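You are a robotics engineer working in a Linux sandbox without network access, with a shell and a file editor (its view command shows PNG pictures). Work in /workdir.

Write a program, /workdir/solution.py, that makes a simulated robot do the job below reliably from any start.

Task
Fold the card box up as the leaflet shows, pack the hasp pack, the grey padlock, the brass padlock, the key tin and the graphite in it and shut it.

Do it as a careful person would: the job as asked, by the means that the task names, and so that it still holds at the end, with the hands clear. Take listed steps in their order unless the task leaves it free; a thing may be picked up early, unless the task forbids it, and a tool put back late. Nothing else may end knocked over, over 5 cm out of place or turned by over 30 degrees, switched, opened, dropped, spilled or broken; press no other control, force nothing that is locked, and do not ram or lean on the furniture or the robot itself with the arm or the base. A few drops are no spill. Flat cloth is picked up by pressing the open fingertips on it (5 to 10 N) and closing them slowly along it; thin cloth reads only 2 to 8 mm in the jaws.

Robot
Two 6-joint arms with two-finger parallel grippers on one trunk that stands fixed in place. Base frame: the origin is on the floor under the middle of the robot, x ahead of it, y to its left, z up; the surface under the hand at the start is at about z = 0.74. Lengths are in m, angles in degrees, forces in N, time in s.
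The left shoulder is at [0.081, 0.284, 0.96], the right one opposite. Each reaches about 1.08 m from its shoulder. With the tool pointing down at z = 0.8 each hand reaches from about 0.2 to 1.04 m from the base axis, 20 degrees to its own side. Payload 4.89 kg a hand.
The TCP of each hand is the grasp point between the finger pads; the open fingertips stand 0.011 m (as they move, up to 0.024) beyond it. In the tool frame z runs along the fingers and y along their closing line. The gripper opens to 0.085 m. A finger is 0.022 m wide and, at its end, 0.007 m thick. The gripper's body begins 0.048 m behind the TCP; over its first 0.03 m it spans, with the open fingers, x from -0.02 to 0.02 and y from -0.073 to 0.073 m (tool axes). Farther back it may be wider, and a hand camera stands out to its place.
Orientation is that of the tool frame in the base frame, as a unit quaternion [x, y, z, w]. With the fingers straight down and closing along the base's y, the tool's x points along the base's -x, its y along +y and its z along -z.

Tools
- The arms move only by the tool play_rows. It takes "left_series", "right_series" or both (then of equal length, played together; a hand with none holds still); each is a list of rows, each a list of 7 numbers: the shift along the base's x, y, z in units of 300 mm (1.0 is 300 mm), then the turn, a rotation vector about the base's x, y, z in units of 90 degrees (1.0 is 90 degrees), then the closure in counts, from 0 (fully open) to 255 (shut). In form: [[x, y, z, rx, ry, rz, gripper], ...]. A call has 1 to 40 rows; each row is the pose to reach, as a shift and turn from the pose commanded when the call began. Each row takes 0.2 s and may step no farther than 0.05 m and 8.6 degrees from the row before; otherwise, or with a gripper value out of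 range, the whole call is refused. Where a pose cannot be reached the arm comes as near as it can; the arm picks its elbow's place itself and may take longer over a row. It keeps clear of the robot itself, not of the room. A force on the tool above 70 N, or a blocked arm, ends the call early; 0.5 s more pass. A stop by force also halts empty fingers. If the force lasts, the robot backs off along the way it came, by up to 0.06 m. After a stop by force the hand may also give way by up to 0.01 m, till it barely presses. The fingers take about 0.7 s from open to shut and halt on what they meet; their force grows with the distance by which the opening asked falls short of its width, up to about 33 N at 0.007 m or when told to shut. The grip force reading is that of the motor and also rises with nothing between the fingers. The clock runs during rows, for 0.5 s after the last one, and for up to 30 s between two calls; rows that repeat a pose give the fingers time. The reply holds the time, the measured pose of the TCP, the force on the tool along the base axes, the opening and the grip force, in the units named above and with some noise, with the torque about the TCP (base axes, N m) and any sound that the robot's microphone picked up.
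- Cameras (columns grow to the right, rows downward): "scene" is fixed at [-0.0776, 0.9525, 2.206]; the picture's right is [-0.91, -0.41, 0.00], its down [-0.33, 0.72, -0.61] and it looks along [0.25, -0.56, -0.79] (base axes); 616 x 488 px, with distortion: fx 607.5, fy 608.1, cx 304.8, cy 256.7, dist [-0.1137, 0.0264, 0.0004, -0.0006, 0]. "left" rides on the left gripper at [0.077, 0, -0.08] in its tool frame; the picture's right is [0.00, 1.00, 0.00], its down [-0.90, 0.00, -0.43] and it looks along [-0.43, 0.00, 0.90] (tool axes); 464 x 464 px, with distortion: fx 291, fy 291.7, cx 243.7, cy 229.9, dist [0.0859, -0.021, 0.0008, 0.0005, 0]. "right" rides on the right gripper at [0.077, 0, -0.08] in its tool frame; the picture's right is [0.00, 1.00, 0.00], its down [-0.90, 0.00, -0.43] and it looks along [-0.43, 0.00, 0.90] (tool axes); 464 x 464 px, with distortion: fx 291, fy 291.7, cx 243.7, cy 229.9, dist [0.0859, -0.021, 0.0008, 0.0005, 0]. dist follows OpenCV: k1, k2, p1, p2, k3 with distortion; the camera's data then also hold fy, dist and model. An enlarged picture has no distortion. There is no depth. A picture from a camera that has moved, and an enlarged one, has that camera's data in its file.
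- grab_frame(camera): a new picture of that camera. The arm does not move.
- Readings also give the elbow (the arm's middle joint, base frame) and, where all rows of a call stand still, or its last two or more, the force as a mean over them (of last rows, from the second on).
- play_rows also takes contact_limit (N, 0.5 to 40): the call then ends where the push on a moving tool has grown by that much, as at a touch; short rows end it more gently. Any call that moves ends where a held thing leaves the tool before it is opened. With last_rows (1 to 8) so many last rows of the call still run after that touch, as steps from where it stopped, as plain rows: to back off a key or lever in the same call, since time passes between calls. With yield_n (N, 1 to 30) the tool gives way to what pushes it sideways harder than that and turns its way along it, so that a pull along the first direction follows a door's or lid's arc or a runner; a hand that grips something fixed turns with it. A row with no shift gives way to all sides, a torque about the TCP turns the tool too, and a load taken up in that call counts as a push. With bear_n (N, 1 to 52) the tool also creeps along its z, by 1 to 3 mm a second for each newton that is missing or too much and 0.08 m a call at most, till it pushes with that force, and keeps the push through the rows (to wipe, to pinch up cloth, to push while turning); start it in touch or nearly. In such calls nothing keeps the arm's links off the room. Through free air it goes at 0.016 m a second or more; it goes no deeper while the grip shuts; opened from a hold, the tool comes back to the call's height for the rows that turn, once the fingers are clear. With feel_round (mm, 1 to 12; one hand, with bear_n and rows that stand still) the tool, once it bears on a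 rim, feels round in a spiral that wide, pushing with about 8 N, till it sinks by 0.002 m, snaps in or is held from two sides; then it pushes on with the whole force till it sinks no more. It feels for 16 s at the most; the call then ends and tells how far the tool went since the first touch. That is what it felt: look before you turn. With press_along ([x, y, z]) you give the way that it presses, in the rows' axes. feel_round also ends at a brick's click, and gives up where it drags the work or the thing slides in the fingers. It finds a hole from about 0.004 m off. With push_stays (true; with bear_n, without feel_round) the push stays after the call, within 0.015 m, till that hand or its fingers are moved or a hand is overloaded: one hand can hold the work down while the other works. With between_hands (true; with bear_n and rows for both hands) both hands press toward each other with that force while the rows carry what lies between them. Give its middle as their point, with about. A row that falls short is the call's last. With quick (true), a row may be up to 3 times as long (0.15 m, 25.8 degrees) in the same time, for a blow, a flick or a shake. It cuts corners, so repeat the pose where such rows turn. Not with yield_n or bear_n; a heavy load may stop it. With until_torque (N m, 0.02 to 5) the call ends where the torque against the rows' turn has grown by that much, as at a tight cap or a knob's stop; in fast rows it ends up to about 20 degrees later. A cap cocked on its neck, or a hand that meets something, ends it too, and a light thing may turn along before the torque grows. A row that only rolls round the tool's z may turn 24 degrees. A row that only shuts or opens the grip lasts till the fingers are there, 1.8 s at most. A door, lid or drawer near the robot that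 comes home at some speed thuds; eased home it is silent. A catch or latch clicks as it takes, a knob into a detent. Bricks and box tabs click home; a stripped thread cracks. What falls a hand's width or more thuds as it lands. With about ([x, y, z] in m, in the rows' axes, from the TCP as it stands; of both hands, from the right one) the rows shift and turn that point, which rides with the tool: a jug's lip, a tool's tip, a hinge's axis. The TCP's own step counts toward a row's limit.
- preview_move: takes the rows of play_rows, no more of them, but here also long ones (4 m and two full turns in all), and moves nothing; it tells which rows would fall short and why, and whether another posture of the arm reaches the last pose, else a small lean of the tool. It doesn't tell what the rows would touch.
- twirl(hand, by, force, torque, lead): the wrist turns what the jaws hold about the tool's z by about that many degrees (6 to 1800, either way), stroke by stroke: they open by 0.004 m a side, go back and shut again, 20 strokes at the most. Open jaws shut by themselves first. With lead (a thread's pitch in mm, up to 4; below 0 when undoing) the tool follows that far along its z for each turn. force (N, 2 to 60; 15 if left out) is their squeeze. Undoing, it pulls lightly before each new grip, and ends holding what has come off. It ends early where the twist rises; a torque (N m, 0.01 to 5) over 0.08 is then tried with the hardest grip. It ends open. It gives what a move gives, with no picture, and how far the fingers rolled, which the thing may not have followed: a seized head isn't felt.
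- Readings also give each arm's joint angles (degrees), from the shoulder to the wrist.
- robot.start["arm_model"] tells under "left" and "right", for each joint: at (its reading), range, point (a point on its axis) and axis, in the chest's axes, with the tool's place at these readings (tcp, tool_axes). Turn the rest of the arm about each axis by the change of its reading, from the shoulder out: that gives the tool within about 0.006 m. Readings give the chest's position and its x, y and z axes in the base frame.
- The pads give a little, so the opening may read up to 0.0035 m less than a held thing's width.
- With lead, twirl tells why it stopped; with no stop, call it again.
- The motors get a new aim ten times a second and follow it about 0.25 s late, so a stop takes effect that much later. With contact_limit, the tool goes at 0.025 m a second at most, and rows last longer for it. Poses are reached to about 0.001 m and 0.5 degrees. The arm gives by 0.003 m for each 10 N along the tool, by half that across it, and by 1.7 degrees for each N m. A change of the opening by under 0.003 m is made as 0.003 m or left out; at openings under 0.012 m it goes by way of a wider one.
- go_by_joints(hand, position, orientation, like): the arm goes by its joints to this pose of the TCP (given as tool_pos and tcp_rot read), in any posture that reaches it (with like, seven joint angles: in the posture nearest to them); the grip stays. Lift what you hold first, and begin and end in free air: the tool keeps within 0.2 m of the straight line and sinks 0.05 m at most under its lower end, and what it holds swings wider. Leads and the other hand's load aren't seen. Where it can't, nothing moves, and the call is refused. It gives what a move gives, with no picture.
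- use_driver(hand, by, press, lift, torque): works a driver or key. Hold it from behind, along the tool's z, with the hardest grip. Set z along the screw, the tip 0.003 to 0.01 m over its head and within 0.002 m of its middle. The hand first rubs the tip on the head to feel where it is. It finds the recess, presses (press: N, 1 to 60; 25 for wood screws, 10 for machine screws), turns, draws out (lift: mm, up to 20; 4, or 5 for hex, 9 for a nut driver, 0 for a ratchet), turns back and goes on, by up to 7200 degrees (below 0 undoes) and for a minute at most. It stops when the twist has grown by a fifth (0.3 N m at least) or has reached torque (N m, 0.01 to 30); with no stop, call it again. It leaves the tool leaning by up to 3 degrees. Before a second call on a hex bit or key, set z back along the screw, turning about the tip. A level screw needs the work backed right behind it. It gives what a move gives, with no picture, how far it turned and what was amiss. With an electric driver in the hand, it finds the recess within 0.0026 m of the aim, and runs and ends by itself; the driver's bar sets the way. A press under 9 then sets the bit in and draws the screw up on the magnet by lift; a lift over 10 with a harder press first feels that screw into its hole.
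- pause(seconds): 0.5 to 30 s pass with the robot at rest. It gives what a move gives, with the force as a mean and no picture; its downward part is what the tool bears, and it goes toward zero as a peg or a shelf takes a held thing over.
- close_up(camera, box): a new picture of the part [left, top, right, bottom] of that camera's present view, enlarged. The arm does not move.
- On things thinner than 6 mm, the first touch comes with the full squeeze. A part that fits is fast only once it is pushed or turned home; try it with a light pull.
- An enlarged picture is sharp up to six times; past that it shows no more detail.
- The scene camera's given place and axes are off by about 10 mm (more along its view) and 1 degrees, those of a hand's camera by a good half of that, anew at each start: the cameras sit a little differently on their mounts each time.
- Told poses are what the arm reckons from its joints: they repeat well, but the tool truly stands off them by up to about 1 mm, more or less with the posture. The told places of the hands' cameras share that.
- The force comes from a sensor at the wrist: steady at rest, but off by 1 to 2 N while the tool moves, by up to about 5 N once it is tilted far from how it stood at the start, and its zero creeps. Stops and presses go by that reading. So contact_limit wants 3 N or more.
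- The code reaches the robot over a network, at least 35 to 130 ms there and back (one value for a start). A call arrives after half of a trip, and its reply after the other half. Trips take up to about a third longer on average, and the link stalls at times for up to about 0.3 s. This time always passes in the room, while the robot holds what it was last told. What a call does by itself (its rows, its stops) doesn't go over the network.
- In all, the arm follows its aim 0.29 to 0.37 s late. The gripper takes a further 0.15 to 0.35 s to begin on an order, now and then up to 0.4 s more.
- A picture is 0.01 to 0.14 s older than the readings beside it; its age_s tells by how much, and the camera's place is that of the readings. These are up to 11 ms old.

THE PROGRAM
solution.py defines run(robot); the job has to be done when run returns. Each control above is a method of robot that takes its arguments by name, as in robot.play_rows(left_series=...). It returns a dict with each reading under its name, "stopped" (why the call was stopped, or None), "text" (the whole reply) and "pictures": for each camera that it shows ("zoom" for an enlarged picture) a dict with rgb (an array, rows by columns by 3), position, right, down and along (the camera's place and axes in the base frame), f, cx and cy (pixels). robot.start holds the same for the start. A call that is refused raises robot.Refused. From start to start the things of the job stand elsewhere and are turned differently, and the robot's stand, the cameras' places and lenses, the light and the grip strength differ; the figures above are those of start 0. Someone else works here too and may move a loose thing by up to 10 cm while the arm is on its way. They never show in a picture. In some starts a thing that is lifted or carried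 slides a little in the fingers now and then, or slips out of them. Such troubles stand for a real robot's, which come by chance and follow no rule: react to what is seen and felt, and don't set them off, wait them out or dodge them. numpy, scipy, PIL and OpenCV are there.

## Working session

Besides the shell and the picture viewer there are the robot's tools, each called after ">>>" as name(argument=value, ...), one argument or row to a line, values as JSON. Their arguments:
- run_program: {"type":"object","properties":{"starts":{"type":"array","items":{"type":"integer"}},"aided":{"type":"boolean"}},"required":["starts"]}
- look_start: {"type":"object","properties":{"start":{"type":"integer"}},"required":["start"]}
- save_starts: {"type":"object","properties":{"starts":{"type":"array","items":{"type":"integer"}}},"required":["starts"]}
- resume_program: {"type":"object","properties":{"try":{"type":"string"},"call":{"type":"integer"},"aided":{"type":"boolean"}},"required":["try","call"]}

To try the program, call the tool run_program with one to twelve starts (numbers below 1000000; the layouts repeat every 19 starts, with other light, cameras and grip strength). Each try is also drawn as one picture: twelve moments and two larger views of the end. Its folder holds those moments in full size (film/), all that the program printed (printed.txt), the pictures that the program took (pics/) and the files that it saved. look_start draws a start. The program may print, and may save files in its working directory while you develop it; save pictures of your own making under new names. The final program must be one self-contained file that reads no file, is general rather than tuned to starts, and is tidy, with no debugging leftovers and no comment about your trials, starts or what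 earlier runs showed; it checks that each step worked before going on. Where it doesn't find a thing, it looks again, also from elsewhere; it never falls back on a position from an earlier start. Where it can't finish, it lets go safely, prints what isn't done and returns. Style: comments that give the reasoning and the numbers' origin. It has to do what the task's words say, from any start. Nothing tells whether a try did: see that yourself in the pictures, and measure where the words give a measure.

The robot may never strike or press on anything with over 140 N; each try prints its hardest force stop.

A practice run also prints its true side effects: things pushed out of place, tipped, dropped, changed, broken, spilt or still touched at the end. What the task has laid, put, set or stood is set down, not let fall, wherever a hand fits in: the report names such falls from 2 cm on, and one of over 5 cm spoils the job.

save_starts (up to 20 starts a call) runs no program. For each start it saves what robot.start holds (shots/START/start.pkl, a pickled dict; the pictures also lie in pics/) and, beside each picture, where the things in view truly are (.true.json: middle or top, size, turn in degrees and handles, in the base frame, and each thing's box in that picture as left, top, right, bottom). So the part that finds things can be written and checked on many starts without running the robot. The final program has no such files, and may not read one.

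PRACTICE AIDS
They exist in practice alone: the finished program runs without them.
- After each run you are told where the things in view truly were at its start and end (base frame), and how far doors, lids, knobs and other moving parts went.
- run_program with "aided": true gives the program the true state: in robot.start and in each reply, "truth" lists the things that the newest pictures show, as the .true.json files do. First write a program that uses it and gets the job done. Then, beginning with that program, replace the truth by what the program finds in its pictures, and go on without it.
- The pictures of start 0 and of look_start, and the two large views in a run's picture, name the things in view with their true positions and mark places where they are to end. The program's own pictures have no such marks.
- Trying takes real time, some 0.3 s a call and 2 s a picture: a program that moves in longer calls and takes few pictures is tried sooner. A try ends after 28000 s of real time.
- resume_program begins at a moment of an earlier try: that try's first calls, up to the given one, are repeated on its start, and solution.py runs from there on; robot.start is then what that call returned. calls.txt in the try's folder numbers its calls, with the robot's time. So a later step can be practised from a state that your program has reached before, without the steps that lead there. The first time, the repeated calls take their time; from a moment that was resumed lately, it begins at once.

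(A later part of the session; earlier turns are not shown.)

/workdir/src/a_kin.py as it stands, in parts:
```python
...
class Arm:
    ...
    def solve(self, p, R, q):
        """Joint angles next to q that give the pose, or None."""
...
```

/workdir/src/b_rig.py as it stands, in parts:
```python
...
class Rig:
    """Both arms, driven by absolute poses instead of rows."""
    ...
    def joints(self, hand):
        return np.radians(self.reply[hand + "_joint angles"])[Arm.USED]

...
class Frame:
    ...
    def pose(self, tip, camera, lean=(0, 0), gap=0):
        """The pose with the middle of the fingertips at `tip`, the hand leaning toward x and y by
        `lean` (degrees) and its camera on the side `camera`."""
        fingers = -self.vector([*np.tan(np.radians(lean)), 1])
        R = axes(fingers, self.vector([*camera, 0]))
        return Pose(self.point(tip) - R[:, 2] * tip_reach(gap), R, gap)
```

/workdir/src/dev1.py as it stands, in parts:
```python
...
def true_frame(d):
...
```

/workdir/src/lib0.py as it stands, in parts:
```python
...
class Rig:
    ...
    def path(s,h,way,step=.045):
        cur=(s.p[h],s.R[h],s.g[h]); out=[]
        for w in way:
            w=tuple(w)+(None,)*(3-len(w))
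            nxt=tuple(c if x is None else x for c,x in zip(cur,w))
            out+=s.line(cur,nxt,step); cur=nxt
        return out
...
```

```bash
cd /workdir && cat src/a_kin.py src/b_rig.py
```

```text
import re

import numpy as np
import cv2
from scipy.spatial.transform import Rotation

HANDS = ("left", "right")
UP = np.array([0.0, 0.0, 1.0])


class Trouble(Exception):
    """A step did not work out and cannot be mended."""


def unit(v):
    v = np.asarray(v, float)
    return v / np.linalg.norm(v)


def turn(rotvec):
    return cv2.Rodrigues(np.asarray(rotvec, float))[0]


def rotvec(matrix):
    return Rotation.from_matrix(matrix).as_rotvec()


def axes(fingers, camera):
    """Tool axes (columns) with z along `fingers` and the hand camera on the side `camera`."""
    z = unit(fingers)
    x = unit(camera - z * np.dot(camera, z))
    return np.column_stack([x, np.cross(z, x), z])


def tip_reach(gap):
    """How far the fingertips stand beyond the TCP: they swing on a 57.5 mm link,
    from the stated 11 mm when open to 24 mm when shut."""
    return np.sqrt(57.5 ** 2 - (gap / 2 - 5.5) ** 2) - 33.0


def chain(a, b, radius, count):
    return np.column_stack([np.linspace(a, b, count), np.full(count, radius)])


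def gripper_balls(gap):
    """Balls (x, y, z, radius; tool frame) that cover the gripper, its camera and its cable box."""
    tip, share = tip_reach(gap), gap / 85
    parts = [chain((0, 0, -190), (0, 0, -85), 42, 5), chain((45, 0, -115), (80, 0, -101), 25, 3),
             chain((-40, 0, -103), (-40, 0, -103), 27, 1)]
    for side in (-1, 1):
        knuckle = (0, side * (gap / 2 + 21), tip - 51)
        parts += [chain((0, side * (gap / 2 + 3), tip - 10), (0, side * (gap / 2 + 3), tip - 40), 11, 3),
                  chain(knuckle, (0, side * (53 + 8 * share), -64 - 24 * share), 14, 4),
                  chain((0, side * (gap / 2 + 6), tip - 52), (0, side * 13, -78), 19, 3)]
    return np.vstack(parts)


class Arm:
    """Kinematics of one arm, from the model that the robot tells at the start."""
    USED = [0, 1, 3, 4, 5, 6]

    def __init__(self, model, chest):
        self.zero = np.radians(model["at"])[self.USED]
        self.range = np.radians(model["range"])[self.USED]
        self.points = np.array(model["point"])[self.USED] * 1000 + chest
        self.axes = np.array([unit(a) for a in np.array(model["axis"])[self.USED]])
        self.tcp = np.array(model["tcp"]) * 1000 + chest
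        self.tool = Rotation.from_matrix(np.array(model["tool_axes"]).T).as_matrix()

    def forward(self, q):
        R, t, points, dirs = np.eye(3), np.zeros(3), [], []
        for point, axis, change in zip(self.points, self.axes, q - self.zero):
            points.append(R @ point + t)
            dirs.append(R @ axis)
            R = R @ turn(axis * change)
            t = points[-1] - R @ point
        return R @ self.tcp + t, R @ self.tool, np.array(points), np.array(dirs)

    def solve(self, p, R, q):
        """Joint angles next to q that give the pose, or None."""
        for _ in range(40):
            at, tool, points, dirs = self.forward(q)
            error = np.r_[(p - at) / 300, cv2.Rodrigues(R @ tool.T)[0].ravel()]
            if np.abs(error).max() < 1e-3:
                return q
            J = np.hstack([np.cross(dirs, at - points) / 300, dirs]).T
            step = np.linalg.solve(J.T @ J + 1e-4 * np.eye(6), J.T @ error)
            q = q + step * min(1, 0.4 / np.abs(step).max())
        return None

    def within(self, q, margin=np.radians(3)):
        return bool(np.all(q > self.range[:, 0] + margin) and np.all(q < self.range[:, 1] - margin))

    def balls(self, q, gap):
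        """Balls (x, y, z, radius; base frame) that cover the arm and its gripper."""
        at, tool, (_, shoulder, elbow, wrist1, wrist2, _), dirs = self.forward(q)
        inward = unit(wrist2 - wrist1)
        upper = elbow + inward * np.dot(shoulder - elbow, inward)
        wrist3 = at - tool[:, 2] * 242
        hand = gripper_balls(gap)
        hand[:, :3] = hand[:, :3] @ tool.T + at
        return np.vstack([chain(shoulder, upper, 60, 8), chain(upper, elbow, 62, 3), chain(elbow, wrist1, 42, 12),
                          chain(wrist1 - inward * 20, wrist2, 42, 5),
                          chain(wrist2 + unit(wrist2 - wrist3) * 25, wrist3, 42, 5),
                          chain(wrist3 - tool[:, 2] * 28, wrist3 + tool[:, 2] * 30, 42, 3), hand])


def ball_gap(a, b):
    return (np.linalg.norm(a[:, None, :3] - b[None, :, :3], axis=2) - a[:, None, 3] - b[None, :, 3]).min()


class Pose:
    """TCP position (mm, base frame), tool axes and jaw opening (mm)."""

    def __init__(self, p, R, gap):
        self.p, self.R, self.gap = np.asarray(p, float), R, gap

    @property
    def tip(self):
        return self.p + self.R[:, 2] * tip_reach(self.gap)

    def moved(self, shift=(0, 0, 0), gap=None):
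        return Pose(self.p + shift, self.R, self.gap if gap is None else gap)


class Rig:
    """Both arms, driven by absolute poses instead of rows."""
    ROW_TURN = np.radians(8.3)      # just under the 8.6 degrees that a row may turn

    def __init__(self, robot):
        self.robot, self.reply = robot, robot.start
        chest = np.array(robot.start["chest position"]) * 1000
        self.arms = {h: Arm(MODEL(robot)[h], chest) for h in HANDS}
        self.aim = {h: self.measured(h) for h in HANDS}
        self.obstacles = []

    def measured(self, hand):
        return Pose(np.array(self.reply[hand + "_tool_pos"]) * 1000,
                    Rotation.from_quat(self.reply[hand + "_tcp_rot"]).as_matrix(), min(self.opening(hand), 85))

    def opening(self, hand):
        return self.reply[hand + "_finger_gap"] * 1000

    def force(self, hand):
        return np.array(self.reply.get(hand + "_mean force", self.reply[hand + "_contact_force"]), float)

    def joints(self, hand):
        return np.radians(self.reply[hand + "_joint angles"])[Arm.USED]

    def settle(self, hand):
        """Take the measured pose as the aim, after the robot has chosen the aim itself."""
        self.aim[hand] = self.measured(hand).moved(gap=self.aim[hand].gap)

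    def line(self, hand, a, b, q, step):
        """Rows from pose a to pose b and their joint angles. The wrist rolls whichever way round
        its last joint allows."""
        arm = self.arms[hand]
        across = np.cross(a.R[:, 2], b.R[:, 2])
        swing = across / max(np.linalg.norm(across), 1e-9) * np.arccos(np.clip(a.R[:, 2] @ b.R[:, 2], -1, 1))
        short = rotvec((turn(swing) @ a.R).T @ b.R)[2]
        for roll in (short, short - np.copysign(2 * np.pi, short)):
            count = max(np.linalg.norm(b.p - a.p) / step, np.hypot(np.linalg.norm(swing), roll) / self.ROW_TURN)
            count = max(1, int(np.ceil(count - 1e-6)))
            poses, angles, now = [], [], q
            for t in np.arange(1, count + 1) / count:
                pose = Pose(a.p + (b.p - a.p) * t, turn(swing * t) @ a.R @ turn(UP * roll * t),
                            a.gap + (b.gap - a.gap) * t)
                now = arm.solve(pose.p, pose.R, now)
                if now is None or not arm.within(now):
                    break
                poses.append(pose)
                angles.append(now)
            else:
                return poses, angles
        raise Trouble(f"the {hand} arm cannot reach {np.round(b.p)}")

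    def plan(self, ways, step, state):
        """Rows (pose and joint angles) for the hands in `ways`, from `state`; all equally many."""
        rows = {}
        for hand, way in ways.items():
            rows[hand] = [state[hand]]
            for goal in way:
                pose, q = rows[hand][-1]
                rows[hand] += zip(*self.line(hand, pose, goal, q, step))
        count = max(map(len, rows.values()))
        return {h: (r + r[-1:] * (count - len(r)))[1:] for h, r in rows.items()}

    def state(self):
        return {h: (self.aim[h], self.joints(h)) for h in HANDS}

    def clearance(self, stages, step=45):
        """The least room (mm) between the arms, or an arm and an obstacle, if these moves were made in turn."""
        state, least = self.state(), np.inf
        for ways in stages:
            for row in zip(*[[(h, r) for r in rows] for h, rows in self.plan(ways, step, state).items()]):
                state.update(row)
                balls = {h: self.arms[h].balls(q, pose.gap) for h, (pose, q) in state.items()}
                least = min(least, ball_gap(*balls.values()),
                            *[room(balls[h]) for room in self.obstacles for h in ways])
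        return least

    def move(self, ways, step=45, rest=0, carrying=False, **options):
        """Run each hand along its list of poses, `step` mm a row, then stand for `rest` rows.
        Gives the robot's reason if it stopped early."""
        room = self.clearance([ways], step)
        if room < 15:
            log("   !! room", round(room))
        if room < 0:
            raise Trouble("there is no room for the arms")
        rows = {h: [pose for pose, _ in r + r[-1:] * rest] for h, r in self.plan(ways, step, self.state()).items()}
        count = max(map(len, rows.values()))
        first = 0
        while first < count:
            last = min(first + 40, count)
            # A call ends before it has turned a hand by half a turn, where a rotation vector flips.
            while any(np.linalg.norm(rotvec(pose.R @ self.aim[h].R.T)) > 2.9
                      for h in rows for pose in rows[h][first:last]):
                last -= 1
            series = {h + "_series": [self.row(h, pose) for pose in rows[h][first:last]] for h in rows}
            self.reply = self.robot.play_rows(**series, **options)
            self.aim.update({h: rows[h][last - 1] for h in rows})
            stop = self.reply["stopped"]
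            if stop:
                for h in rows:
                    self.settle(h)
                if carrying or "left the tool" not in stop:
                    return stop
                # Card that springs out of the fingers is no loss: go on with the row that was cut short.
                last = first + int(re.search(r"row (\d+)", stop).group(1)) - 1
                for h in rows:
                    rows[h].insert(last, rows[h][max(last - 1, 0)])
                count += 1
            first = last
        return None

    def row(self, hand, pose):
        aim = self.aim[hand]
        return [*map(float, (pose.p - aim.p) / 300), *map(float, rotvec(pose.R @ aim.R.T) / (np.pi / 2)),
                int(round(np.clip(255 * (1 - pose.gap / 85), 0, 255)))]


class Frame:
    """The box's own frame: origin on the table under the middle of its floor, y toward the front wall
    and x toward the side that is farther from the robot. The blank is symmetric in x, so a blank that
    lies turned round simply gets a mirrored frame."""

    def __init__(self, x, y, heading, height, mirrored=None):
        self.origin = np.array([x, y, height], float)
        self.heading = heading
        front = np.array([np.cos(heading), np.sin(heading), 0])
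        self.mirrored = bool(front[1] < 0) if mirrored is None else mirrored
        self.axes = np.array([np.cross(front, UP) * (-1 if self.mirrored else 1), front, UP])

    def point(self, p):
        return self.origin + np.asarray(p, float) @ self.axes

    def vector(self, v):
        return np.asarray(v, float) @ self.axes

    def local(self, p):
        return (np.asarray(p, float) - self.origin) @ self.axes.T

    def pose(self, tip, camera, lean=(0, 0), gap=0):
        """The pose with the middle of the fingertips at `tip`, the hand leaning toward x and y by
        `lean` (degrees) and its camera on the side `camera`."""
        fingers = -self.vector([*np.tan(np.radians(lean)), 1])
        R = axes(fingers, self.vector([*camera, 0]))
        return Pose(self.point(tip) - R[:, 2] * tip_reach(gap), R, gap)
```

```bash
cd /workdir && cat src/f_job.py src/dev1.py src/m.py tools/build.py tools/last.py
```

```text
def sweep(a, b, step):
    return np.radians(np.linspace(a, b, int(abs(b - a) / step) + 2))


def ray(angle):
    return np.array([np.cos(angle), np.sin(angle)])


class Job:
    def __init__(self, robot):
        self.rig = Rig(robot)
        self.dev = Dev(self)
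        self.locate()
        self.front, self.back = HANDS[::-1] if self.box.mirrored else HANDS

    def locate(self):
        self.box = true_frame(truth(self.rig.robot))

    def go(self, ways, **options):
        stop = self.rig.move(ways, **options)
        if stop:
            raise Trouble(stop)

    def wait(self, seconds):
        self.rig.reply = self.rig.robot.pause(seconds=seconds)

    def over(self, pose, height=110):
        return pose.moved(UP * max(0, self.box.origin[2] + height - pose.tip[2]))

    def travel(self, goals, height=110):
        """Up, across and down to the goals: together where there is room, else in turn or round each other."""
        up = {h: self.over(self.rig.aim[h], height) for h in goals}
        down = {h: [self.over(goal, height), goal] for h, goal in goals.items()}
        direct = {h: [up[h]] + down[h] for h in goals}
        options = [[direct]]
        if len(goals) == 2:
            options += [[{h: direct[h]} for h in order] for order in (HANDS, HANDS[::-1])]
        for aside in (70, 150):
            out = {h: np.array([0, aside if h == "left" else -aside, 0]) for h in goals}
            options.append([{h: [up[h], up[h].moved(out[h])] for h in goals},
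                            {h: [down[h][0].moved(out[h])] for h in goals}, down])
        best, most = None, 0
        for stages in options:
            try:
                room = self.rig.clearance(stages)
            except Trouble:
                continue
            if room > most + 2:
                best, most = stages, room
            if room > 20:
                break
        if best is None:
            raise Trouble("no free way was found for the arms")
        for ways in best:
            self.go(ways)

    def press(self, hand, against=None, newtons=45):
        aim = self.rig.aim[hand]
        down = aim.moved(-UP * (aim.tip[2] - self.box.origin[2] + 2))
        self.go({hand: [down]}, step=4)
        hold = dict(bear_n=newtons, press_along=[0, 0, -1], push_stays=True)
        self.go({hand: [down]}, rest=2, **hold)
        self.rig.settle(hand)
        side = self.rig.force(hand) * (1, 1, 0)
        want = np.zeros(3) if against is None else -7 * self.box.vector([*against, 0])
        self.go({hand: [self.rig.aim[hand].moved((side - want) / 3)]}, rest=1, **hold)
        log('   hold', self.box.axes @ side, self.box.axes @ self.rig.force(hand))
        self.rig.settle(hand)

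    def release(self, hand):
        goal = self.rig.aim[hand].moved(UP * 25)
        if self.rig.move({hand: [goal]}, step=13, rest=1):
            self.go({hand: [goal]}, step=13, rest=1)
        self.rig.settle(hand)

    def flap_pose(self, hinge, out, camera):
        def at(outward, height, gap=0):
            return self.box.pose([*(np.array(hinge) + np.array(out) * outward), height], camera, gap=gap)
        return at

    def pry(self, hand, at, length, angle=80):
        out = unit(at(1, 0).p - at(0, 0).p)
        reach = length - 8
        zero = self.rig.force(hand)
        self.go({hand: [at(length + 9, 3), at(length + 9, -1.5)]}, step=3)
        table = -1.5 + max(0.3 * (self.rig.force(hand) - zero)[2], 0.5)
        log('   table', round(table,1), self.box.axes @ self.rig.force(hand))
        for _ in range(3):
            self.go({hand: [at(5.7 + reach, table - 0.5)]}, step=4)
            push = (self.rig.force(hand) - zero) @ out
            edge = (self.rig.measured(hand).p - at(5.7, 0).p) @ out
            log('   push', round(push, 1), round(reach,1), self.box.axes @ self.rig.force(hand), 'edge', round(edge,1))
            if push > 12.5:
                break
            reach -= min(4, (15 - push) / 1.7)
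        slid = edge + 1.5 - length
        way = []
        for a in sweep(3, angle, 6):
            short = np.interp(np.degrees(a), [15, 50], [length + slid - reach, 3])
            sink = np.interp(np.degrees(a), [10, 50], [0, 5])
            way.append(at(5.7 + slid + (length - short) * np.cos(a) + 1.5 * np.sin(a), table + (length - 1) * np.sin(a) - sink))
        self.go({hand: way}, step=8)
        self.dev.show('pried', cams=[hand])
        return slid

    def crease(self, hand, at, length, slid, peak, hold):
        def pushing(a):
            if a < np.pi / 2:
                return at(*(length * ray(a) + (slid + 13.5, -15)))
            normal = ray(a - np.pi / 2)
            corner = min([(-5.7, 0), (-12.7, 6.5)], key=lambda c: normal @ c)
            return at(*((slid, 1.5) + (length - 11) * ray(a) + 1.5 * normal - corner))

        self.go({hand: [at(length * 0.6, length - 4), at(length + 10, length - 8), at(length + 16, 6)]}, step=12)
        self.dev.show('off', cams=[hand])
        self.go({hand: [pushing(a) for a in sweep(30, peak, 10)]}, step=12, rest=1)
        if hold:
            self.wait(hold)
        self.dev.show('peak', cams=[hand])
        self.go({hand: [pushing(a) for a in sweep(peak, 75, 15)] + [at(length * 0.5 + 18, length + 12)]}, step=12)

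    def side(self, s):
        worker, holder = (self.front, self.back)[::s]
        at = self.flap_pose((s * 101.3, s * (25 if s > 0 else 60)), (s, 0), (0, s))
        self.travel({holder: self.box.pose((-s * 45, -s * (45 if s > 0 else 10), 10), (0, -s), (0, -s * 15), 50), worker: at(58.5, 10)})
        self.press(holder, (s, 0))
        slid = self.pry(worker, at, 49.5)
        self.crease(worker, at, 49.5, slid, 156, 10)
        self.release(holder)
        self.dev.show('side')

    def ear(self, hand, s, e):
        def at(inner, outer, y, z=16):
            return self.box.pose((s * (inner + outer) / 2, e * y, z), (0, e), gap=outer - inner)
        self.travel({hand: at(145, 197, 126)}, 75)
        self.go({hand: [at(100, 152, 132), at(75, 127, 122), at(66, 118, 104), at(64, 116, 72)]}, step=12)
        self.go({hand: [at(77, 104, 66)]}, rest=3)
        self.go({hand: [at(77, 104, 48)]}, step=8, rest=1)
        self.dev.show('ear peak', cams=[hand])
        self.go({hand: [at(77, 104, 70), at(66, 116, 76), at(66, 116, 104), at(66, 116, 112, 75)]}, step=14)
        self.dev.show('ear', hand)

    def front_ears(self):
        self.locate()
        self.travel({self.back: self.box.pose((0, -60, 10), (0, -1), (0, -12), 60),
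                     self.front: self.box.pose((0, 140, 110), (0, 1))})
        self.press(self.back, (0, 1))
        for s in (1, -1):
            self.ear(self.front, s, 1)

    def front_wall(self):
        hand = self.front
        self.locate()
        at = self.flap_pose((0, 141.3), (0, 1), (-1, 0))
        self.travel({hand: at(61, 10)}, 80)
        self.pry(hand, at, 52, 85)

        self.go({hand: [at(35, 52), at(55, 50), at(66, 16)]}, step=12)
        self.dev.show('off', cams=[hand])
        self.roll()

    def roll(self):
        hand = self.front

        def jaws(inner, outer):
            (y, z), across = np.add(inner, outer) / 2, np.subtract(outer, inner)
            lean = -np.degrees(np.arctan2(across[1], across[0]))
            return self.box.pose((-45, y, z), (-1, 0), (0, lean), np.linalg.norm(across))

        def touch(wall, top, total):
            wall, top, total = np.radians([wall, wall + top, total])
            hinge = np.array([89, 1.5]) + 48.9 * ray(wall) + 6.8 * ray(top)
            normal = ray(total - np.pi / 2)
            if total < np.radians(95):
                return hinge + 48 * ray(total) + (13.5, -15)
            corner = min([(0, 0), (-5.7, 0), (-12.7, 6.5)], key=lambda c: normal @ c)
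            return hinge + 35 * ray(total) + 1.5 * normal - corner

        def backing(wall, height):
            return 89 + (height - 1.5) / np.tan(np.radians(wall)) + 2, height

        self.go({hand: [jaws((207, 16), (207, 16))]})
        way = [touch(*a) for a in ((0, 10, 40), (3, 15, 60), (10, 20, 78), (20, 22, 94), (35, 23, 115), (55, 24, 140), (70, 22, 162))]
        self.go({hand: [jaws(p, p) for p in way]}, step=10)
        self.dev.show('up', cams=[hand])
        tip = way[-1] - (4, 0)
        self.go({hand: [jaws(tip, (130, 62)), jaws(tip, (122, 40)), jaws(tip, backing(72, 38))]}, step=5, rest=2)
        self.dev.show('open', hand)
        way = [jaws(touch(*a[:3]), backing(90, a[3])) for a in
               ((90, 22, 182, 36), (90, 22, 197, 32), (90, 22, 215, 28), (90, 25, 232, 24), (90, 32, 247, 20), (90, 45, 260, 17))]
        self.go({hand: way + [jaws((79.5, 16), (90.5, 16))]}, step=3, rest=3)
        self.dev.show('rolled', hand)
        log('    gap', self.rig.aim[hand].gap, self.rig.opening(hand), self.rig.reply[hand + '_gripper_force'])
        self.release(self.back)
        top = lambda z: self.box.pose((60, 84, z), (0, -1), (14, -22))
        self.travel({self.back: top(66)}, 75)
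        self.dev.show('over', self.back)
        for z, gap in ((46, 11), (46, 0), (42, 0), (38, 0), (38, 11), (38, 0)):
            if gap != self.rig.aim[hand].gap:
                self.go({hand: [self.rig.aim[hand].moved(gap=gap)]}, rest=2)
            else:
                self.go({self.back: [top(z)]}, step=3, rest=1)
            log(z, gap, self.box.local(self.rig.measured(self.back).tip), self.rig.opening(hand), {k: v for k, v in self.rig.reply.items() if not k.startswith(('left', 'right', 'chest', 'text', 'truth', 'pic'))})
            self.dev.show('press', cams=[hand])
        self.go({hand: [self.rig.aim[hand].moved(gap=30)]}, rest=3)
        self.dev.show('opened', cams=[hand])
        self.go({hand: [jaws((70, 90), (100, 90))], self.back: [top(90)]}, step=10)
        self.dev.show('free', True)

    def back_ears(self):
        self.locate()
        self.travel({self.front: self.box.pose((0, 35, 10), (0, 1), (0, 12), 60),
                     self.back: self.box.pose((0, -140, 110), (0, -1))})
        self.press(self.front)
        for s in (1, -1):
            self.ear(self.back, s, -1)
        self.release(self.front)

    def lid_flaps(self):
        hand = self.back
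        self.locate()
        self.travel({self.front: self.box.pose((0, -175, 10), (0, 1), (0, 20), 60),
                     hand: self.box.pose((0, -290, 110), (0, -1))})
        for s in (1, -1):
            self.press(self.front, (s, 0))
            self.locate()
            at = self.flap_pose((s * 97.5, -262), (s, 0), (0, -1))
            self.travel({hand: at(50, 10)}, 70)
            self.crease(hand, at, 41, self.pry(hand, at, 41), 164, 10)
            self.dev.show('wing', hand)
        self.press(self.front, (0, -1))
        self.locate()
        at = self.flap_pose((0, -307), (0, -1), (-1, 0))
        self.travel({hand: at(50, 10)}, 70)
        self.crease(hand, at, 41, self.pry(hand, at, 41), 100, 0)
        self.dev.show('tuck', hand)
        self.release(self.front)

    def back_wall(self):
        hand = self.back
        self.locate()
        at = self.flap_pose((0, -89), (0, -1), (-1, 0))
        self.travel({self.front: self.box.pose((0, 25, 10), (0, 1), (0, 15), 60), hand: at(232, 50, 60)})
        self.press(self.front)

        def held(wall, lid, gap=0):
            wall, total = np.radians([wall, wall + lid])
            return at(*(49.4 * ray(wall) + 168.6 * ray(total) + (0, 1.5 + 18)), gap)

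        self.go({hand: [at(232, 19.5, 60), held(0, 0, 26)]}, step=8, rest=2)
        self.go({hand: [held(0, 0)]}, rest=1)
        self.dev.show('pinched', hand)
        self.go({hand: [held(*a) for a in ((0, 4), (3, 10), (10, 15), (20, 18))] + [held(a, 20) for a in range(30, 91, 10)]}, step=20, rest=1)
        self.dev.show('raised', True)
        self.wait(8)
        self.go({hand: [held(a, 20) for a in range(80, 39, -10)] + [held(42, 10)]}, step=20)
        self.dev.show('lowered')
        self.go({hand: [held(42, 10, 70)]}, rest=2)
        self.go({hand: [held(42, 10, 70).moved(UP * 60)]})
        self.release(self.front)
        self.dev.show('free', ['scene', 'left'])

import pickle, time
np.set_printoptions(precision=1,suppress=True,linewidth=200)
LOG=open('log.txt','w')
def log(*a): print(*a,file=LOG,flush=True)
def MODEL(robot): return robot.start.get('arm_model') or ARM_MODEL
NAMES={'':'base','lid':'lid','lid flap':'tuck'}
def truth(robot,cams=('scene','left','right')):
    d={}
    for c in cams:
        for t in robot.grab_frame(camera=c).get('truth',[]): d[t['name']]=t
    return d
def true_frame(d):
    ps=[];ls=[]
    L={'card box front wall':(0,89),'card box back wall':(0,-89),'card box left side':(101.3,0),'card box right side':(-101.3,0)}
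    for n,l in L.items():
        if n in d: ps.append(d[n]['pivot'][:2]); ls.append(l)
    if 'card box' in d: ps.append(d['card box']['centre'][:2]); ls.append((0,0))
    if 'card box lid' in d and 'card box back wall' in d and abs(d['card box back wall']['now'])<3:
        ps.append(d['card box lid']['pivot'][:2]); ls.append((0,-138.4))
        if abs(d['card box lid']['now'])<3: ps.append(d['card box lid']['centre'][:2]); ls.append((0,-222.7))
    P=np.array(ps)@[1,1j]*1000; Lc=np.array(ls)@[1,1j]
    r=np.sum((P-P.mean())*np.conj(Lc-Lc.mean())); r/=abs(r); o=P.mean()-r*Lc.mean()
    return Frame(o.real,o.imag,np.angle(r)+np.pi/2,740)
class Dev:
    def __init__(s,job): s.job=job; s.k=0; s.known={}
    def show(s,tag,pic=False,cams=('scene','left','right')):
        j=s.job; g=j.rig; d=truth(g.robot,cams); out=[]
        for n,t in d.items():
            if n.startswith('card box') and 'now' in t:
                m=n[9:]; m=NAMES.get(m) or ''.join(w[0] for w in m.split())
                if abs(t['now']-s.known.get(m,0))>.7: out.append(f"{m}={t['now']:.0f}"); s.known[m]=t['now']
        b=d.get('card box'); B=j.box
        pos='' if b is None else f"at{B.local(np.array(b['centre'])*1000)} tilt{b['tilt']}"
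        log(f"[{g.reply['clock']:.0f}s]",tag,'FL',B.axes@g.force('left'),'FR',B.axes@g.force('right'),pos,' '.join(out),(g.reply['stopped'] or '')[:90],*[l for l in g.reply['text'].split('\n') if 'sound' in l or 'heard' in l or 'click' in l])
        if pic: s.pic(tag,None if pic is True else pic)
        return d
    def pic(s,tag,cam=None,at=(0,0,30),half=190):
        j=s.job; r=j.rig.robot
        for c in ([cam] if isinstance(cam,str) else cam or ['left','right']):
            p=r.grab_frame(camera=c)['pictures'][c]; im=p['rgb']
            if c=='scene':
                v=j.box.point(at)/1000-p['position']; z=v@p['along']; u=v@p['right']/z*p['f']+p['cx']; w=v@p['down']/z*p['f']+p['cy']; h=half/1000/z*p['f']
                im=r.close_up(camera='scene',box=[int(max(0,u-h)),int(max(0,w-h*.79)),int(min(616,u+h)),int(min(488,w+h*.79))])['pictures']['zoom']['rgb']
            im=np.array(im); cv2.putText(im,tag+' '+c,(5,22),0,.7,(255,0,0),2)
            cv2.imwrite(f'dbg{s.k:02d}.jpg',im[...,::-1]); s.k+=1

def run(robot):
    j=Job(robot)
    try:
        j.back_ears(); j.lid_flaps(); j.back_wall()
    except Trouble as e:
        log('TROUBLE',e); j.dev.show('trouble',True)
import sys,pickle,glob
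st=int(sys.argv[1]) if len(sys.argv)>1 else 17
src=''.join(open(f).read() for f in sorted(glob.glob('/workdir/src/[a-h]_*.py')))
src+=open('/workdir/src/dev1.py').read()
src+='\nARM_MODEL=%r\n'%pickle.load(open(f'/workdir/shots/{st}/start.pkl','rb'))['arm_model']
src+=open('/workdir/src/m.py').read()
compile(src,'s','exec')
open('/workdir/solution.py','w').write(src)
import sys,glob,cv2,numpy as np,os
d=sorted(glob.glob('/workdir/runs/*/'))[-1]
print(d,len(open(d+'calls.txt').readlines()),'calls'); print(open(d+'log.txt').read())
fs=sorted(glob.glob(d+'dbg*.jpg'))
if len(sys.argv)>1: fs=[fs[int(i)] for i in sys.argv[1:]]
fs=fs[-12:]
if fs:
    c=3 if len(fs)<=6 else 4; w,h=(464,440) if c==3 else (380,360)
    m=np.zeros((h*((len(fs)+c-1)//c),w*min(c,len(fs)),3),np.uint8)
    for k,f in enumerate(fs): m[k//c*h:k//c*h+h,k%c*w:k%c*w+w]=cv2.resize(cv2.imread(f),(w,h),interpolation=cv2.INTER_AREA)
    cv2.imwrite('/workdir/v/m.png',m)
os.system('date')
```

View /workdir/v/leaf.png

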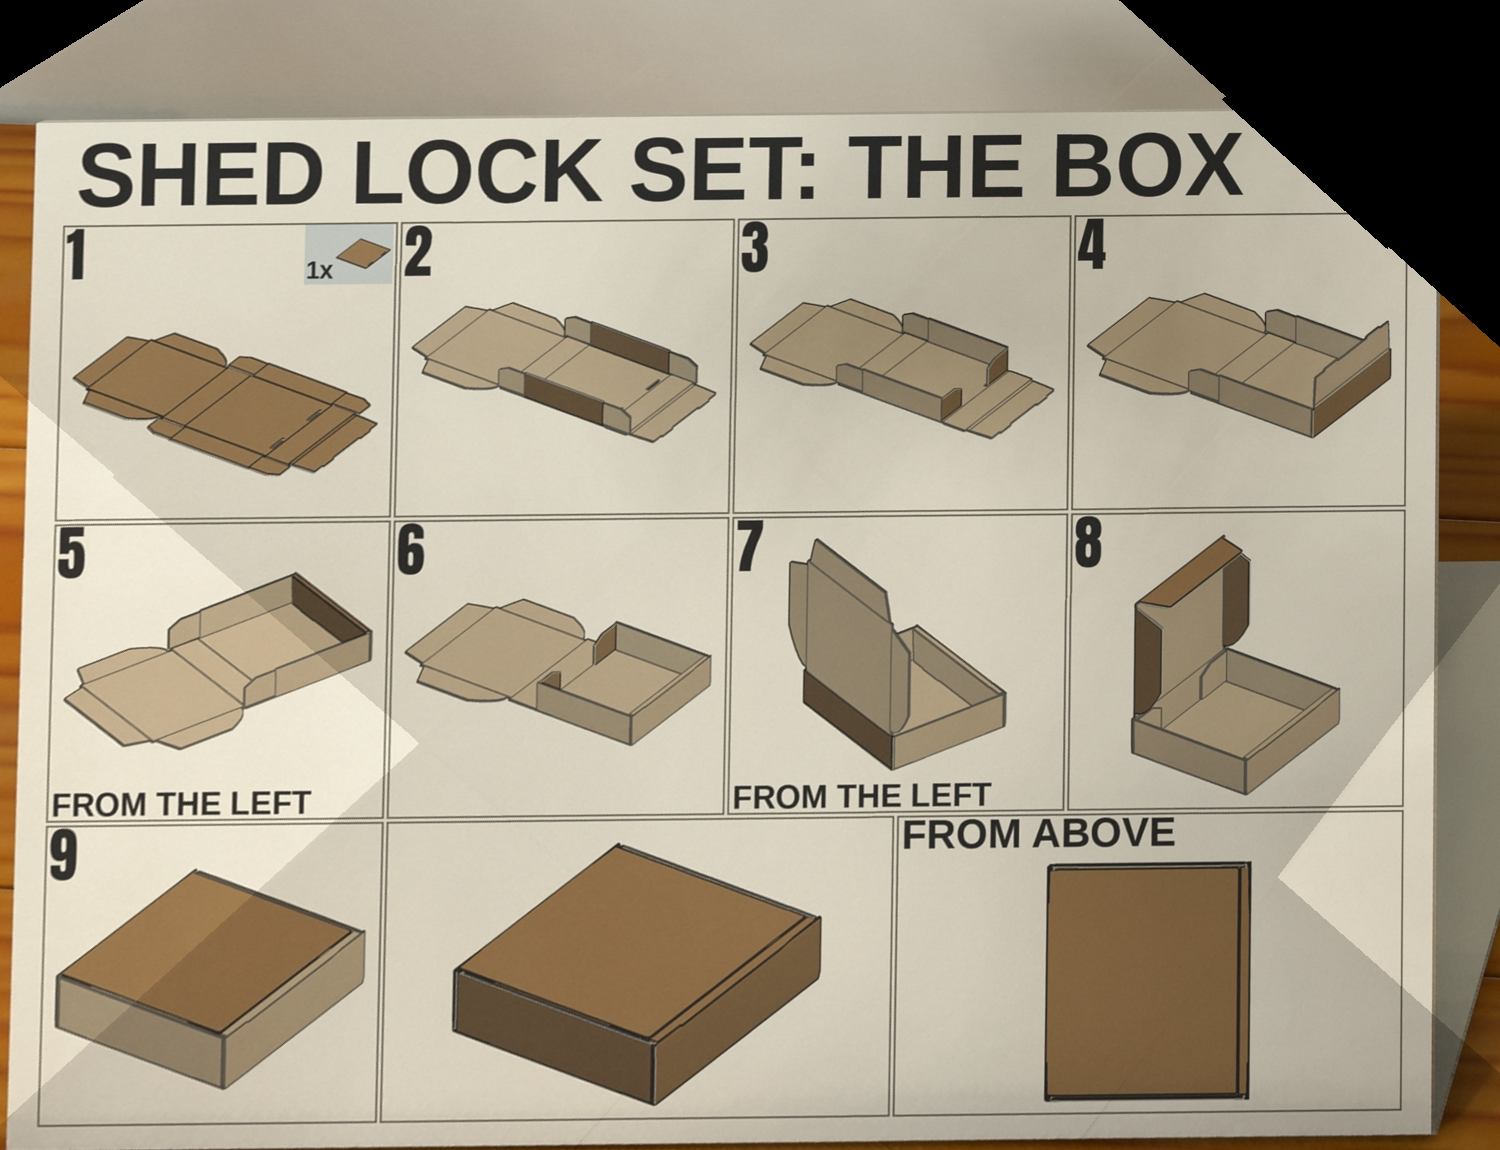

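View /workdir/v/blank.png

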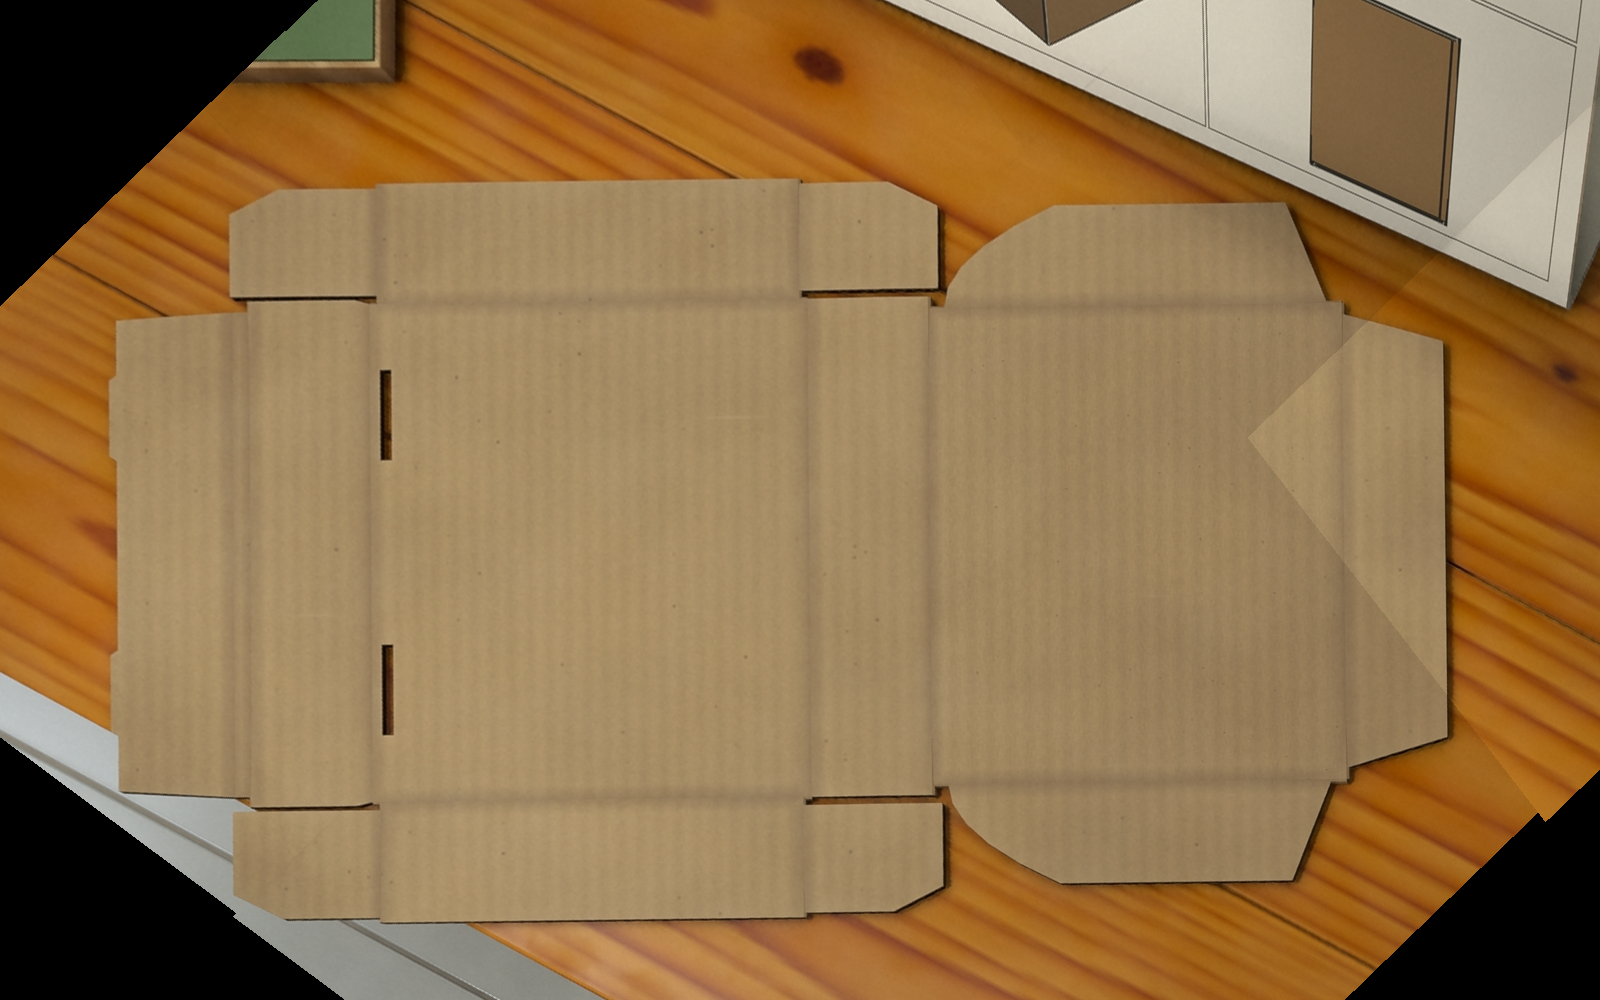

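```bash
cd /workdir && python3 tools/last.py && tail -5 runs/026_start17/calls.txt && nproc && free -g && python3 - <<'E'
import pickle,json,numpy as np
s=pickle.load(open('shots/17/start.pkl','rb'))
print(s.keys())
print(json.dumps(s['arm_model'],default=str)[:2500])
E
```

```text
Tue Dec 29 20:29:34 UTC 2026
/workdir/runs/026_start17/ 144 calls
   hold [-4.4  1.9  0. ] [-4.6  1.3 44.2]
[176s] ear peak FL [-4.4  3.2 44.9] FR [ 0.2 -0.2 -0.6] at[ 0.3 -0.5  1. ] tilt0 lbe=156 iw=86 ls=90 fw=89 wt=94 lfe=90 rfe=90 rs=90 
[179s] ear FL [-4.3  3.1 45. ] FR [ 0.6  0.9 -0.8] at[ 0.3 -0.5  1. ] tilt0 lbe=85 
TROUBLE no free way was found for the arms
[179s] trouble FL [-4.3  3.1 45. ] FR [ 0.6  0.9 -0.8] at[ 0.3 -0.5  1. ] tilt0  

140 179.8 s grab_frame
141 179.9 s grab_frame
142 180.3 s grab_frame
143 180.4 s grab_frame
144 180.5 s grab_frame
2
               total        used        free      shared  buff/cache   available
Mem:               3           0           3           0           0           3
Swap:              0           0           0
dict_keys(['stopped', 'text', 'clock', 'left_tool_pos', 'left_tcp_rot', 'left_contact_force', 'left_moment', 'left_finger_gap', 'left_gripper_force', 'left_joint angles', 'left_elbow', 'right_tool_pos', 'right_tcp_rot', 'right_contact_force', 'right_moment', 'right_finger_gap', 'right_gripper_force', 'right_joint angles', 'right_elbow', 'chest position', 'chest axes', 'pictures', 'arm_model'])
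{"left": {"at": [3.75, 1.38, 0.0, 100.6, 102.01, 89.97, 3.87], "range": [[-170.0, 170.0], [-95.0, 112.0], [0.0, 0.0], [2.0, 164.0], [-66.0, 273.0], [-170.0, 170.0], [-175.0, 175.0]], "point": [[0.06, 0.42, 0.0], [0.051, 0.2823, 0.0], [0.051, 0.2823, 0.0], [0.0697, 0.4123, 0.4249], [0.4524, 0.3872, 0.3435], [0.4441, 0.2605, 0.3435], [0.5439, 0.2539, 0.2436]], "axis": [[0.0, 0.0, -1.0], [0.0655, 0.9979, 0.0], [0.0, 0.0, 0.0], [0.0655, 0.9979, 0.0], [-0.0655, -0.9979, 0.0], [0.9979, -0.0655, 0.0006], [-0.0006, 0.0005, 1.0]], "slides": [false, false, false, false, false, false, false], "tcp": [0.544, 0.2539, 0.1016], "tool_axes": [[-1.0, -0.002, -0.0006], [-0.002, 1.0, -0.0005], [0.0006, -0.0005, -1.0]]}, "right": {"at": [11.34, 25.42, 0.0, 82.6, 108.0, 89.97, 11.3], "range": [[-170.0, 170.0], [-95.0, 112.0], [0.0, 0.0], [2.0, 164.0], [-66.0, 273.0], [-170.0, 170.0], [-175.0, 175.0]], "point": [[0.06, -0.42, 0.0], [0.0329, -0.2847, 0.0], [0.0329, -0.2847, 0.0], [0.2375, -0.3773, 0.3838], [0.603, -0.304, 0.2625], [0.578, -0.1795, 0.2625], [0.676, -0.1598, 0.1625]], "axis": [[0.0, 0.0, 1.0], [-0.1966, 0.9805, 0.0], [0.0, 0.0, 0.0], [-0.1966, 0.9805, 0.0], [0.1966, -0.9805, 0.0], [-0.9805, -0.1966, 0.0005], [-0.0006, 0.0005, -1.0]], "slides": [false, false, false, false, false, false, false], "tcp": [0.6759, -0.1597, 0.0204], "tool_axes": [[-1.0, -0.0006, 0.0006], [-0.0006, 1.0, 0.0005], [-0.0006, 0.0005, -1.0]]}}
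```

```bash
cd /workdir && cat > tools/off.py <<'E'
import pickle,glob,json,numpy as np,types,sys
def load(st=17,files='[a-e]'):
    src=''.join(open(f).read() for f in sorted(glob.glob(f'/workdir/src/{files}_*.py')))
    src+=open('/workdir/src/dev1.py').read().replace("open('log.txt','w')","__import__('sys').stdout")
    g={}; exec(compile(src,'s','exec'),g); return types.SimpleNamespace(**g)
def start(st):
    s=pickle.load(open(f'/workdir/shots/{st}/start.pkl','rb')); d={}
    for f in sorted(glob.glob(f'/workdir/shots/{st}/pics/*.true.json')):
        j=json.load(open(f))
        for t in (j if isinstance(j,list) else j.get('things',j.get('truth'))): d[t['name']]=t
    return s,d
E
python3 - <<'E'
import sys; sys.path.insert(0,'tools')
from off import *
S=load()
s,d=start(17)
for n,t in d.items(): print({k:v for k,v in t.items() if k not in('box',)})
B=S.true_frame(d)
rig=S.Rig(types.SimpleNamespace(start=s))
for cam in ((0,-1),(0,1)):
  for (inner,outer,y,z) in ((145,197,126,75),(145,197,126,16),(100,152,132,16),(64,116,72,16)):
    P=B.pose((-(inner+outer)/2,-y,z),cam,gap=outer-inner)
    q=rig.arms['right'].solve(P.p,P.R,rig.joints('right'))
    print(cam,P.p,None if q is None else np.degrees(q))
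E
```

```text
{'name': 'card box', 'centre': [0.435, -0.168, 0.741], 'size': [0.203, 0.178, 0.003], 'yaw': 166.0, 'tilt': 0, 'foot_top_z': [0.74, 0.743]}
{'name': 'hasp pack', 'centre': [0.537, 0.242, 0.76], 'size': [0.092, 0.038, 0.018], 'yaw': -45.0, 'tilt': 0, 'foot_top_z': [0.751, 0.769]}
{'name': 'card box inside', 'top': [0.434, -0.17, 0.743], 'size': [0.176, 0.141], 'yaw': 166.0}
{'name': 'grey padlock', 'centre': [0.533, 0.126, 0.76], 'size': [0.045, 0.065, 0.018], 'yaw': -45.0, 'tilt': 0, 'foot_top_z': [0.751, 0.769]}
{'name': 'brass padlock', 'centre': [0.469, 0.186, 0.759], 'size': [0.04, 0.059, 0.016], 'yaw': -45.0, 'tilt': 0, 'foot_top_z': [0.751, 0.767]}
{'name': 'key tin', 'centre': [0.634, 0.193, 0.76], 'size': [0.046, 0.046, 0.018], 'yaw': -45.0, 'tilt': 0, 'foot_top_z': [0.751, 0.769]}
{'name': 'graphite', 'centre': [0.592, 0.286, 0.76], 'size': [0.078, 0.026, 0.018], 'yaw': -45.0, 'tilt': 0, 'foot_top_z': [0.751, 0.769]}
{'name': 'box leaflet', 'centre': [0.832, -0.185, 0.873], 'size': [0.42, 0.193, 0.265], 'yaw': -89.0, 'tilt': 0, 'foot_top_z': [0.74, 1.005]}
{'name': 'card box left front ear', 'centre': [0.585, -0.088, 0.741], 'handles': [[0.581, -0.063, 0.741]], 'moves': 'turns', 'axis': [0.97, -0.25, 0.0], 'pivot': [0.579, -0.116, 0.741], 'now': -0.0, 'shut_open': [90.0, 0.0]}
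{'name': 'card box left side', 'centre': [0.557, -0.199, 0.741], 'moves': 'turns', 'axis': [-0.25, -0.97, 0.0], 'pivot': [0.533, -0.193, 0.741], 'now': 0.0, 'shut_open': [90.0, 0.0]}
{'name': 'card box left back ear', 'centre': [0.529, -0.309, 0.741], 'handles': [[0.514, -0.327, 0.741]], 'moves': 'turns', 'axis': [-0.97, 0.25, 0.0], 'pivot': [0.536, -0.283, 0.741], 'now': 0.0, 'shut_open': [90.0, 0.0]}
{'name': 'shed set board', 'centre': [0.556, 0.207, 0.745], 'size': [0.2, 0.26, 0.011], 'yaw': -45.0, 'tilt': 0, 'foot_top_z': [0.74, 0.751]}
{'name': 'card box front wall', 'centre': [0.463, -0.058, 0.741], 'moves': 'turns', 'axis': [0.97, -0.25, 0.0], 'pivot': [0.457, -0.082, 0.741], 'now': -0.0, 'shut_open': [90.0, 0.0]}
{'name': 'card box wall top', 'centre': [0.469, -0.031, 0.741], 'moves': 'turns', 'axis': [0.97, -0.25, 0.0], 'pivot': [0.469, -0.034, 0.741], 'now': -0.0, 'shut_open': [90.0, 0.0]}
{'name': 'card box inner wall', 'centre': [0.476, -0.004, 0.741], 'handles': [[0.48, 0.011, 0.741]], 'moves': 'turns', 'axis': [0.97, -0.25, 0.0], 'pivot': [0.47, -0.028, 0.741], 'now': -0.0, 'shut_open': [90.0, 0.0]}
{'name': 'card box back wall', 'centre': [0.407, -0.279, 0.741], 'moves': 'turns', 'axis': [-0.97, 0.25, 0.0], 'pivot': [0.413, -0.255, 0.741], 'now': -0.0, 'shut_open': [90.0, 0.0]}
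(0, -1) [ 238.2 -248.4  835.7] [ 11.1 -24.8 158.  133.1  90.  -64.7]
(0, -1) [ 238.2 -248.4  776.7] [ 11.1  -4.8 163.4 158.6  90.  -64.7]
(0, -1) [ 280.4 -265.3  776.7] [  5.2  -0.8 160.  159.2  90.  -70.6]
(0, -1) [ 330.  -216.   776.7] [ 13.7   8.2 149.3 157.5  90.  -62.1]
(0, 1) [ 238.2 -248.4  835.7] [ 11.1 -24.8 158.  133.2  90.  115.3]
(0, 1) [ 238.2 -248.4  776.7] [ 11.1  -4.8 163.4 158.6  90.  115.3]
(0, 1) [ 280.4 -265.3  776.7] [  5.2  -0.8 160.  159.1  90.  109.4]
(0, 1) [ 330.  -216.   776.7] [ 13.7   8.2 149.3 157.5  90.  117.9]
```

```bash
cd /workdir && python3 - <<'E'
s=open('src/f_job.py').read()
s=s.replace("return self.box.pose((s * (inner + outer) / 2, e * y, z), (0, e), gap=outer - inner)","return self.box.pose((s * (inner + outer) / 2, e * y, z), (0, e), (8 * (s < 0), 0), outer - inner)")
open('src/f_job.py','w').write(s)
E
python3 tools/build.py 17
```

```text
(no output)
```

>>> resume_program(
  try="025_start17",
  call=119,
  aided=true,
)

```text
start 17: the program ran to its end; ended at 236 s after 68 calls; force stops 0; side effects: kit box lid is still touched; picture: runs/027_start17/film.png
truly, at the start (base frame, m): card box middle [0.435, -0.168, 0.741], turned 166.0 degrees; hasp pack middle [0.537, 0.242, 0.76], turned -45.0 degrees; card box inside top [0.434, -0.17, 0.743], turned 166.0 degrees; grey padlock middle [0.533, 0.126, 0.76], turned -45.0 degrees; brass padlock middle [0.469, 0.186, 0.759], turned -45.0 degrees; key tin middle [0.634, 0.193, 0.76], turned -45.0 degrees; graphite middle [0.592, 0.286, 0.76], turned -45.0 degrees; box leaflet middle [0.832, -0.185, 0.873], turned -89.0 degrees; card box left front ear middle [0.585, -0.088, 0.741], turned to -0.0 degrees (shut 90.0, open 0.0); card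 box left side middle [0.557, -0.199, 0.741], turned to 0.0 degrees (shut 90.0, open 0.0); card box left back ear middle [0.529, -0.309, 0.741], turned to 0.0 degrees (shut 90.0, open 0.0); shed set board middle [0.556, 0.207, 0.745], turned -45.0 degrees; card box front wall middle [0.463, -0.058, 0.741], turned to -0.0 degrees (shut 90.0, open 0.0); card box wall top middle [0.469, -0.031, 0.741], turned to -0.0 degrees (shut 90.0, open 0.0); card box inner wall middle [0.476, -0.004, 0.741], turned to -0.0 degrees (shut 90.0, open 0.0); card box back wall middle [0.407, -0.279, 0.741], turned to -0.0 degrees (shut 90.0, open 0.0)
truly, at the end (base frame, m): card box middle [0.437, -0.166, 0.742], turned 168.0 degrees; hasp pack middle [0.537, 0.242, 0.76], turned -45.0 degrees; grey padlock middle [0.533, 0.126, 0.76], turned -45.0 degrees; brass padlock middle [0.469, 0.186, 0.759], turned -45.0 degrees; key tin middle [0.634, 0.193, 0.76], turned -45.0 degrees; graphite middle [0.592, 0.286, 0.76], turned -45.0 degrees; card box lid middle [0.389, -0.383, 0.741], turned to 0.1 degrees (shut 90.0, open 0.0); card box back wall middle [0.413, -0.278, 0.741], turned to -0.1 degrees (shut 90.0, open 0.0); card box left lid wing middle [0.482, -0.407, 0.76], turned to 93.8 degrees (shut 90.0, open 0.0); card box right back ear middle [0.346, -0.237, 0.765], turned to 83.4 degrees (shut 90.0, open 0.0); card box left back ear middle [0.49, -0.269, 0.766], turned to 82.9 degrees (shut 90.0, open 0.0); card box right lid wing middle [0.275, -0.362, 0.742], turned to 0.3 degrees (shut 90.0, open 0.0); card box lid flap middle [0.367, -0.485, 0.742], turned to 0.0 degrees (shut 90.0, open 0.0); card box left side middle [0.536, -0.188, 0.766], turned to 89.8 degrees (shut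 90.0, open 0.0); card box wall top middle [0.456, -0.082, 0.79], turned to 93.4 degrees (shut 90.0, open 0.0); card box front wall middle [0.456, -0.079, 0.766], turned to 89.4 degrees (shut 90.0, open 0.0)
truly, parts that move: card box left front ear turns from 90 (shut) to 0 (open) degrees: -0 at the start, -0 to 89.6 on the way, 89.6 at the end; card box left side turns from 90 (shut) to 0 (open) degrees: 0 at the start, 0 to 89.8 on the way, 89.8 at the end; card box left back ear turns from 90 (shut) to 0 (open) degrees: 0 at the start, -10.2 to 156 on the way, 82.9 at the end; card box front wall turns from 90 (shut) to 0 (open) degrees: -0 at the start, -0 to 89.4 on the way, 89.4 at the end; card box wall top turns from 90 (shut) to 0 (open) degrees: -0 at the start, -0 to 93.5 on the way, 93.4 at the end; card box inner wall turns from 90 (shut) to 0 (open) degrees: -0 at the start, -0 to 85.7 on the way, 85.7 at the end; card box back wall turns from 90 (shut) to 0 (open) degrees: -0 at the start, -0.1 to -0 on the way, -0.1 at the end; card box right front ear turns from 90 (shut) to 0 (open) degrees: 89.6 at the start, 89.6 to 89.6 on the way, 89.6 at the end
```

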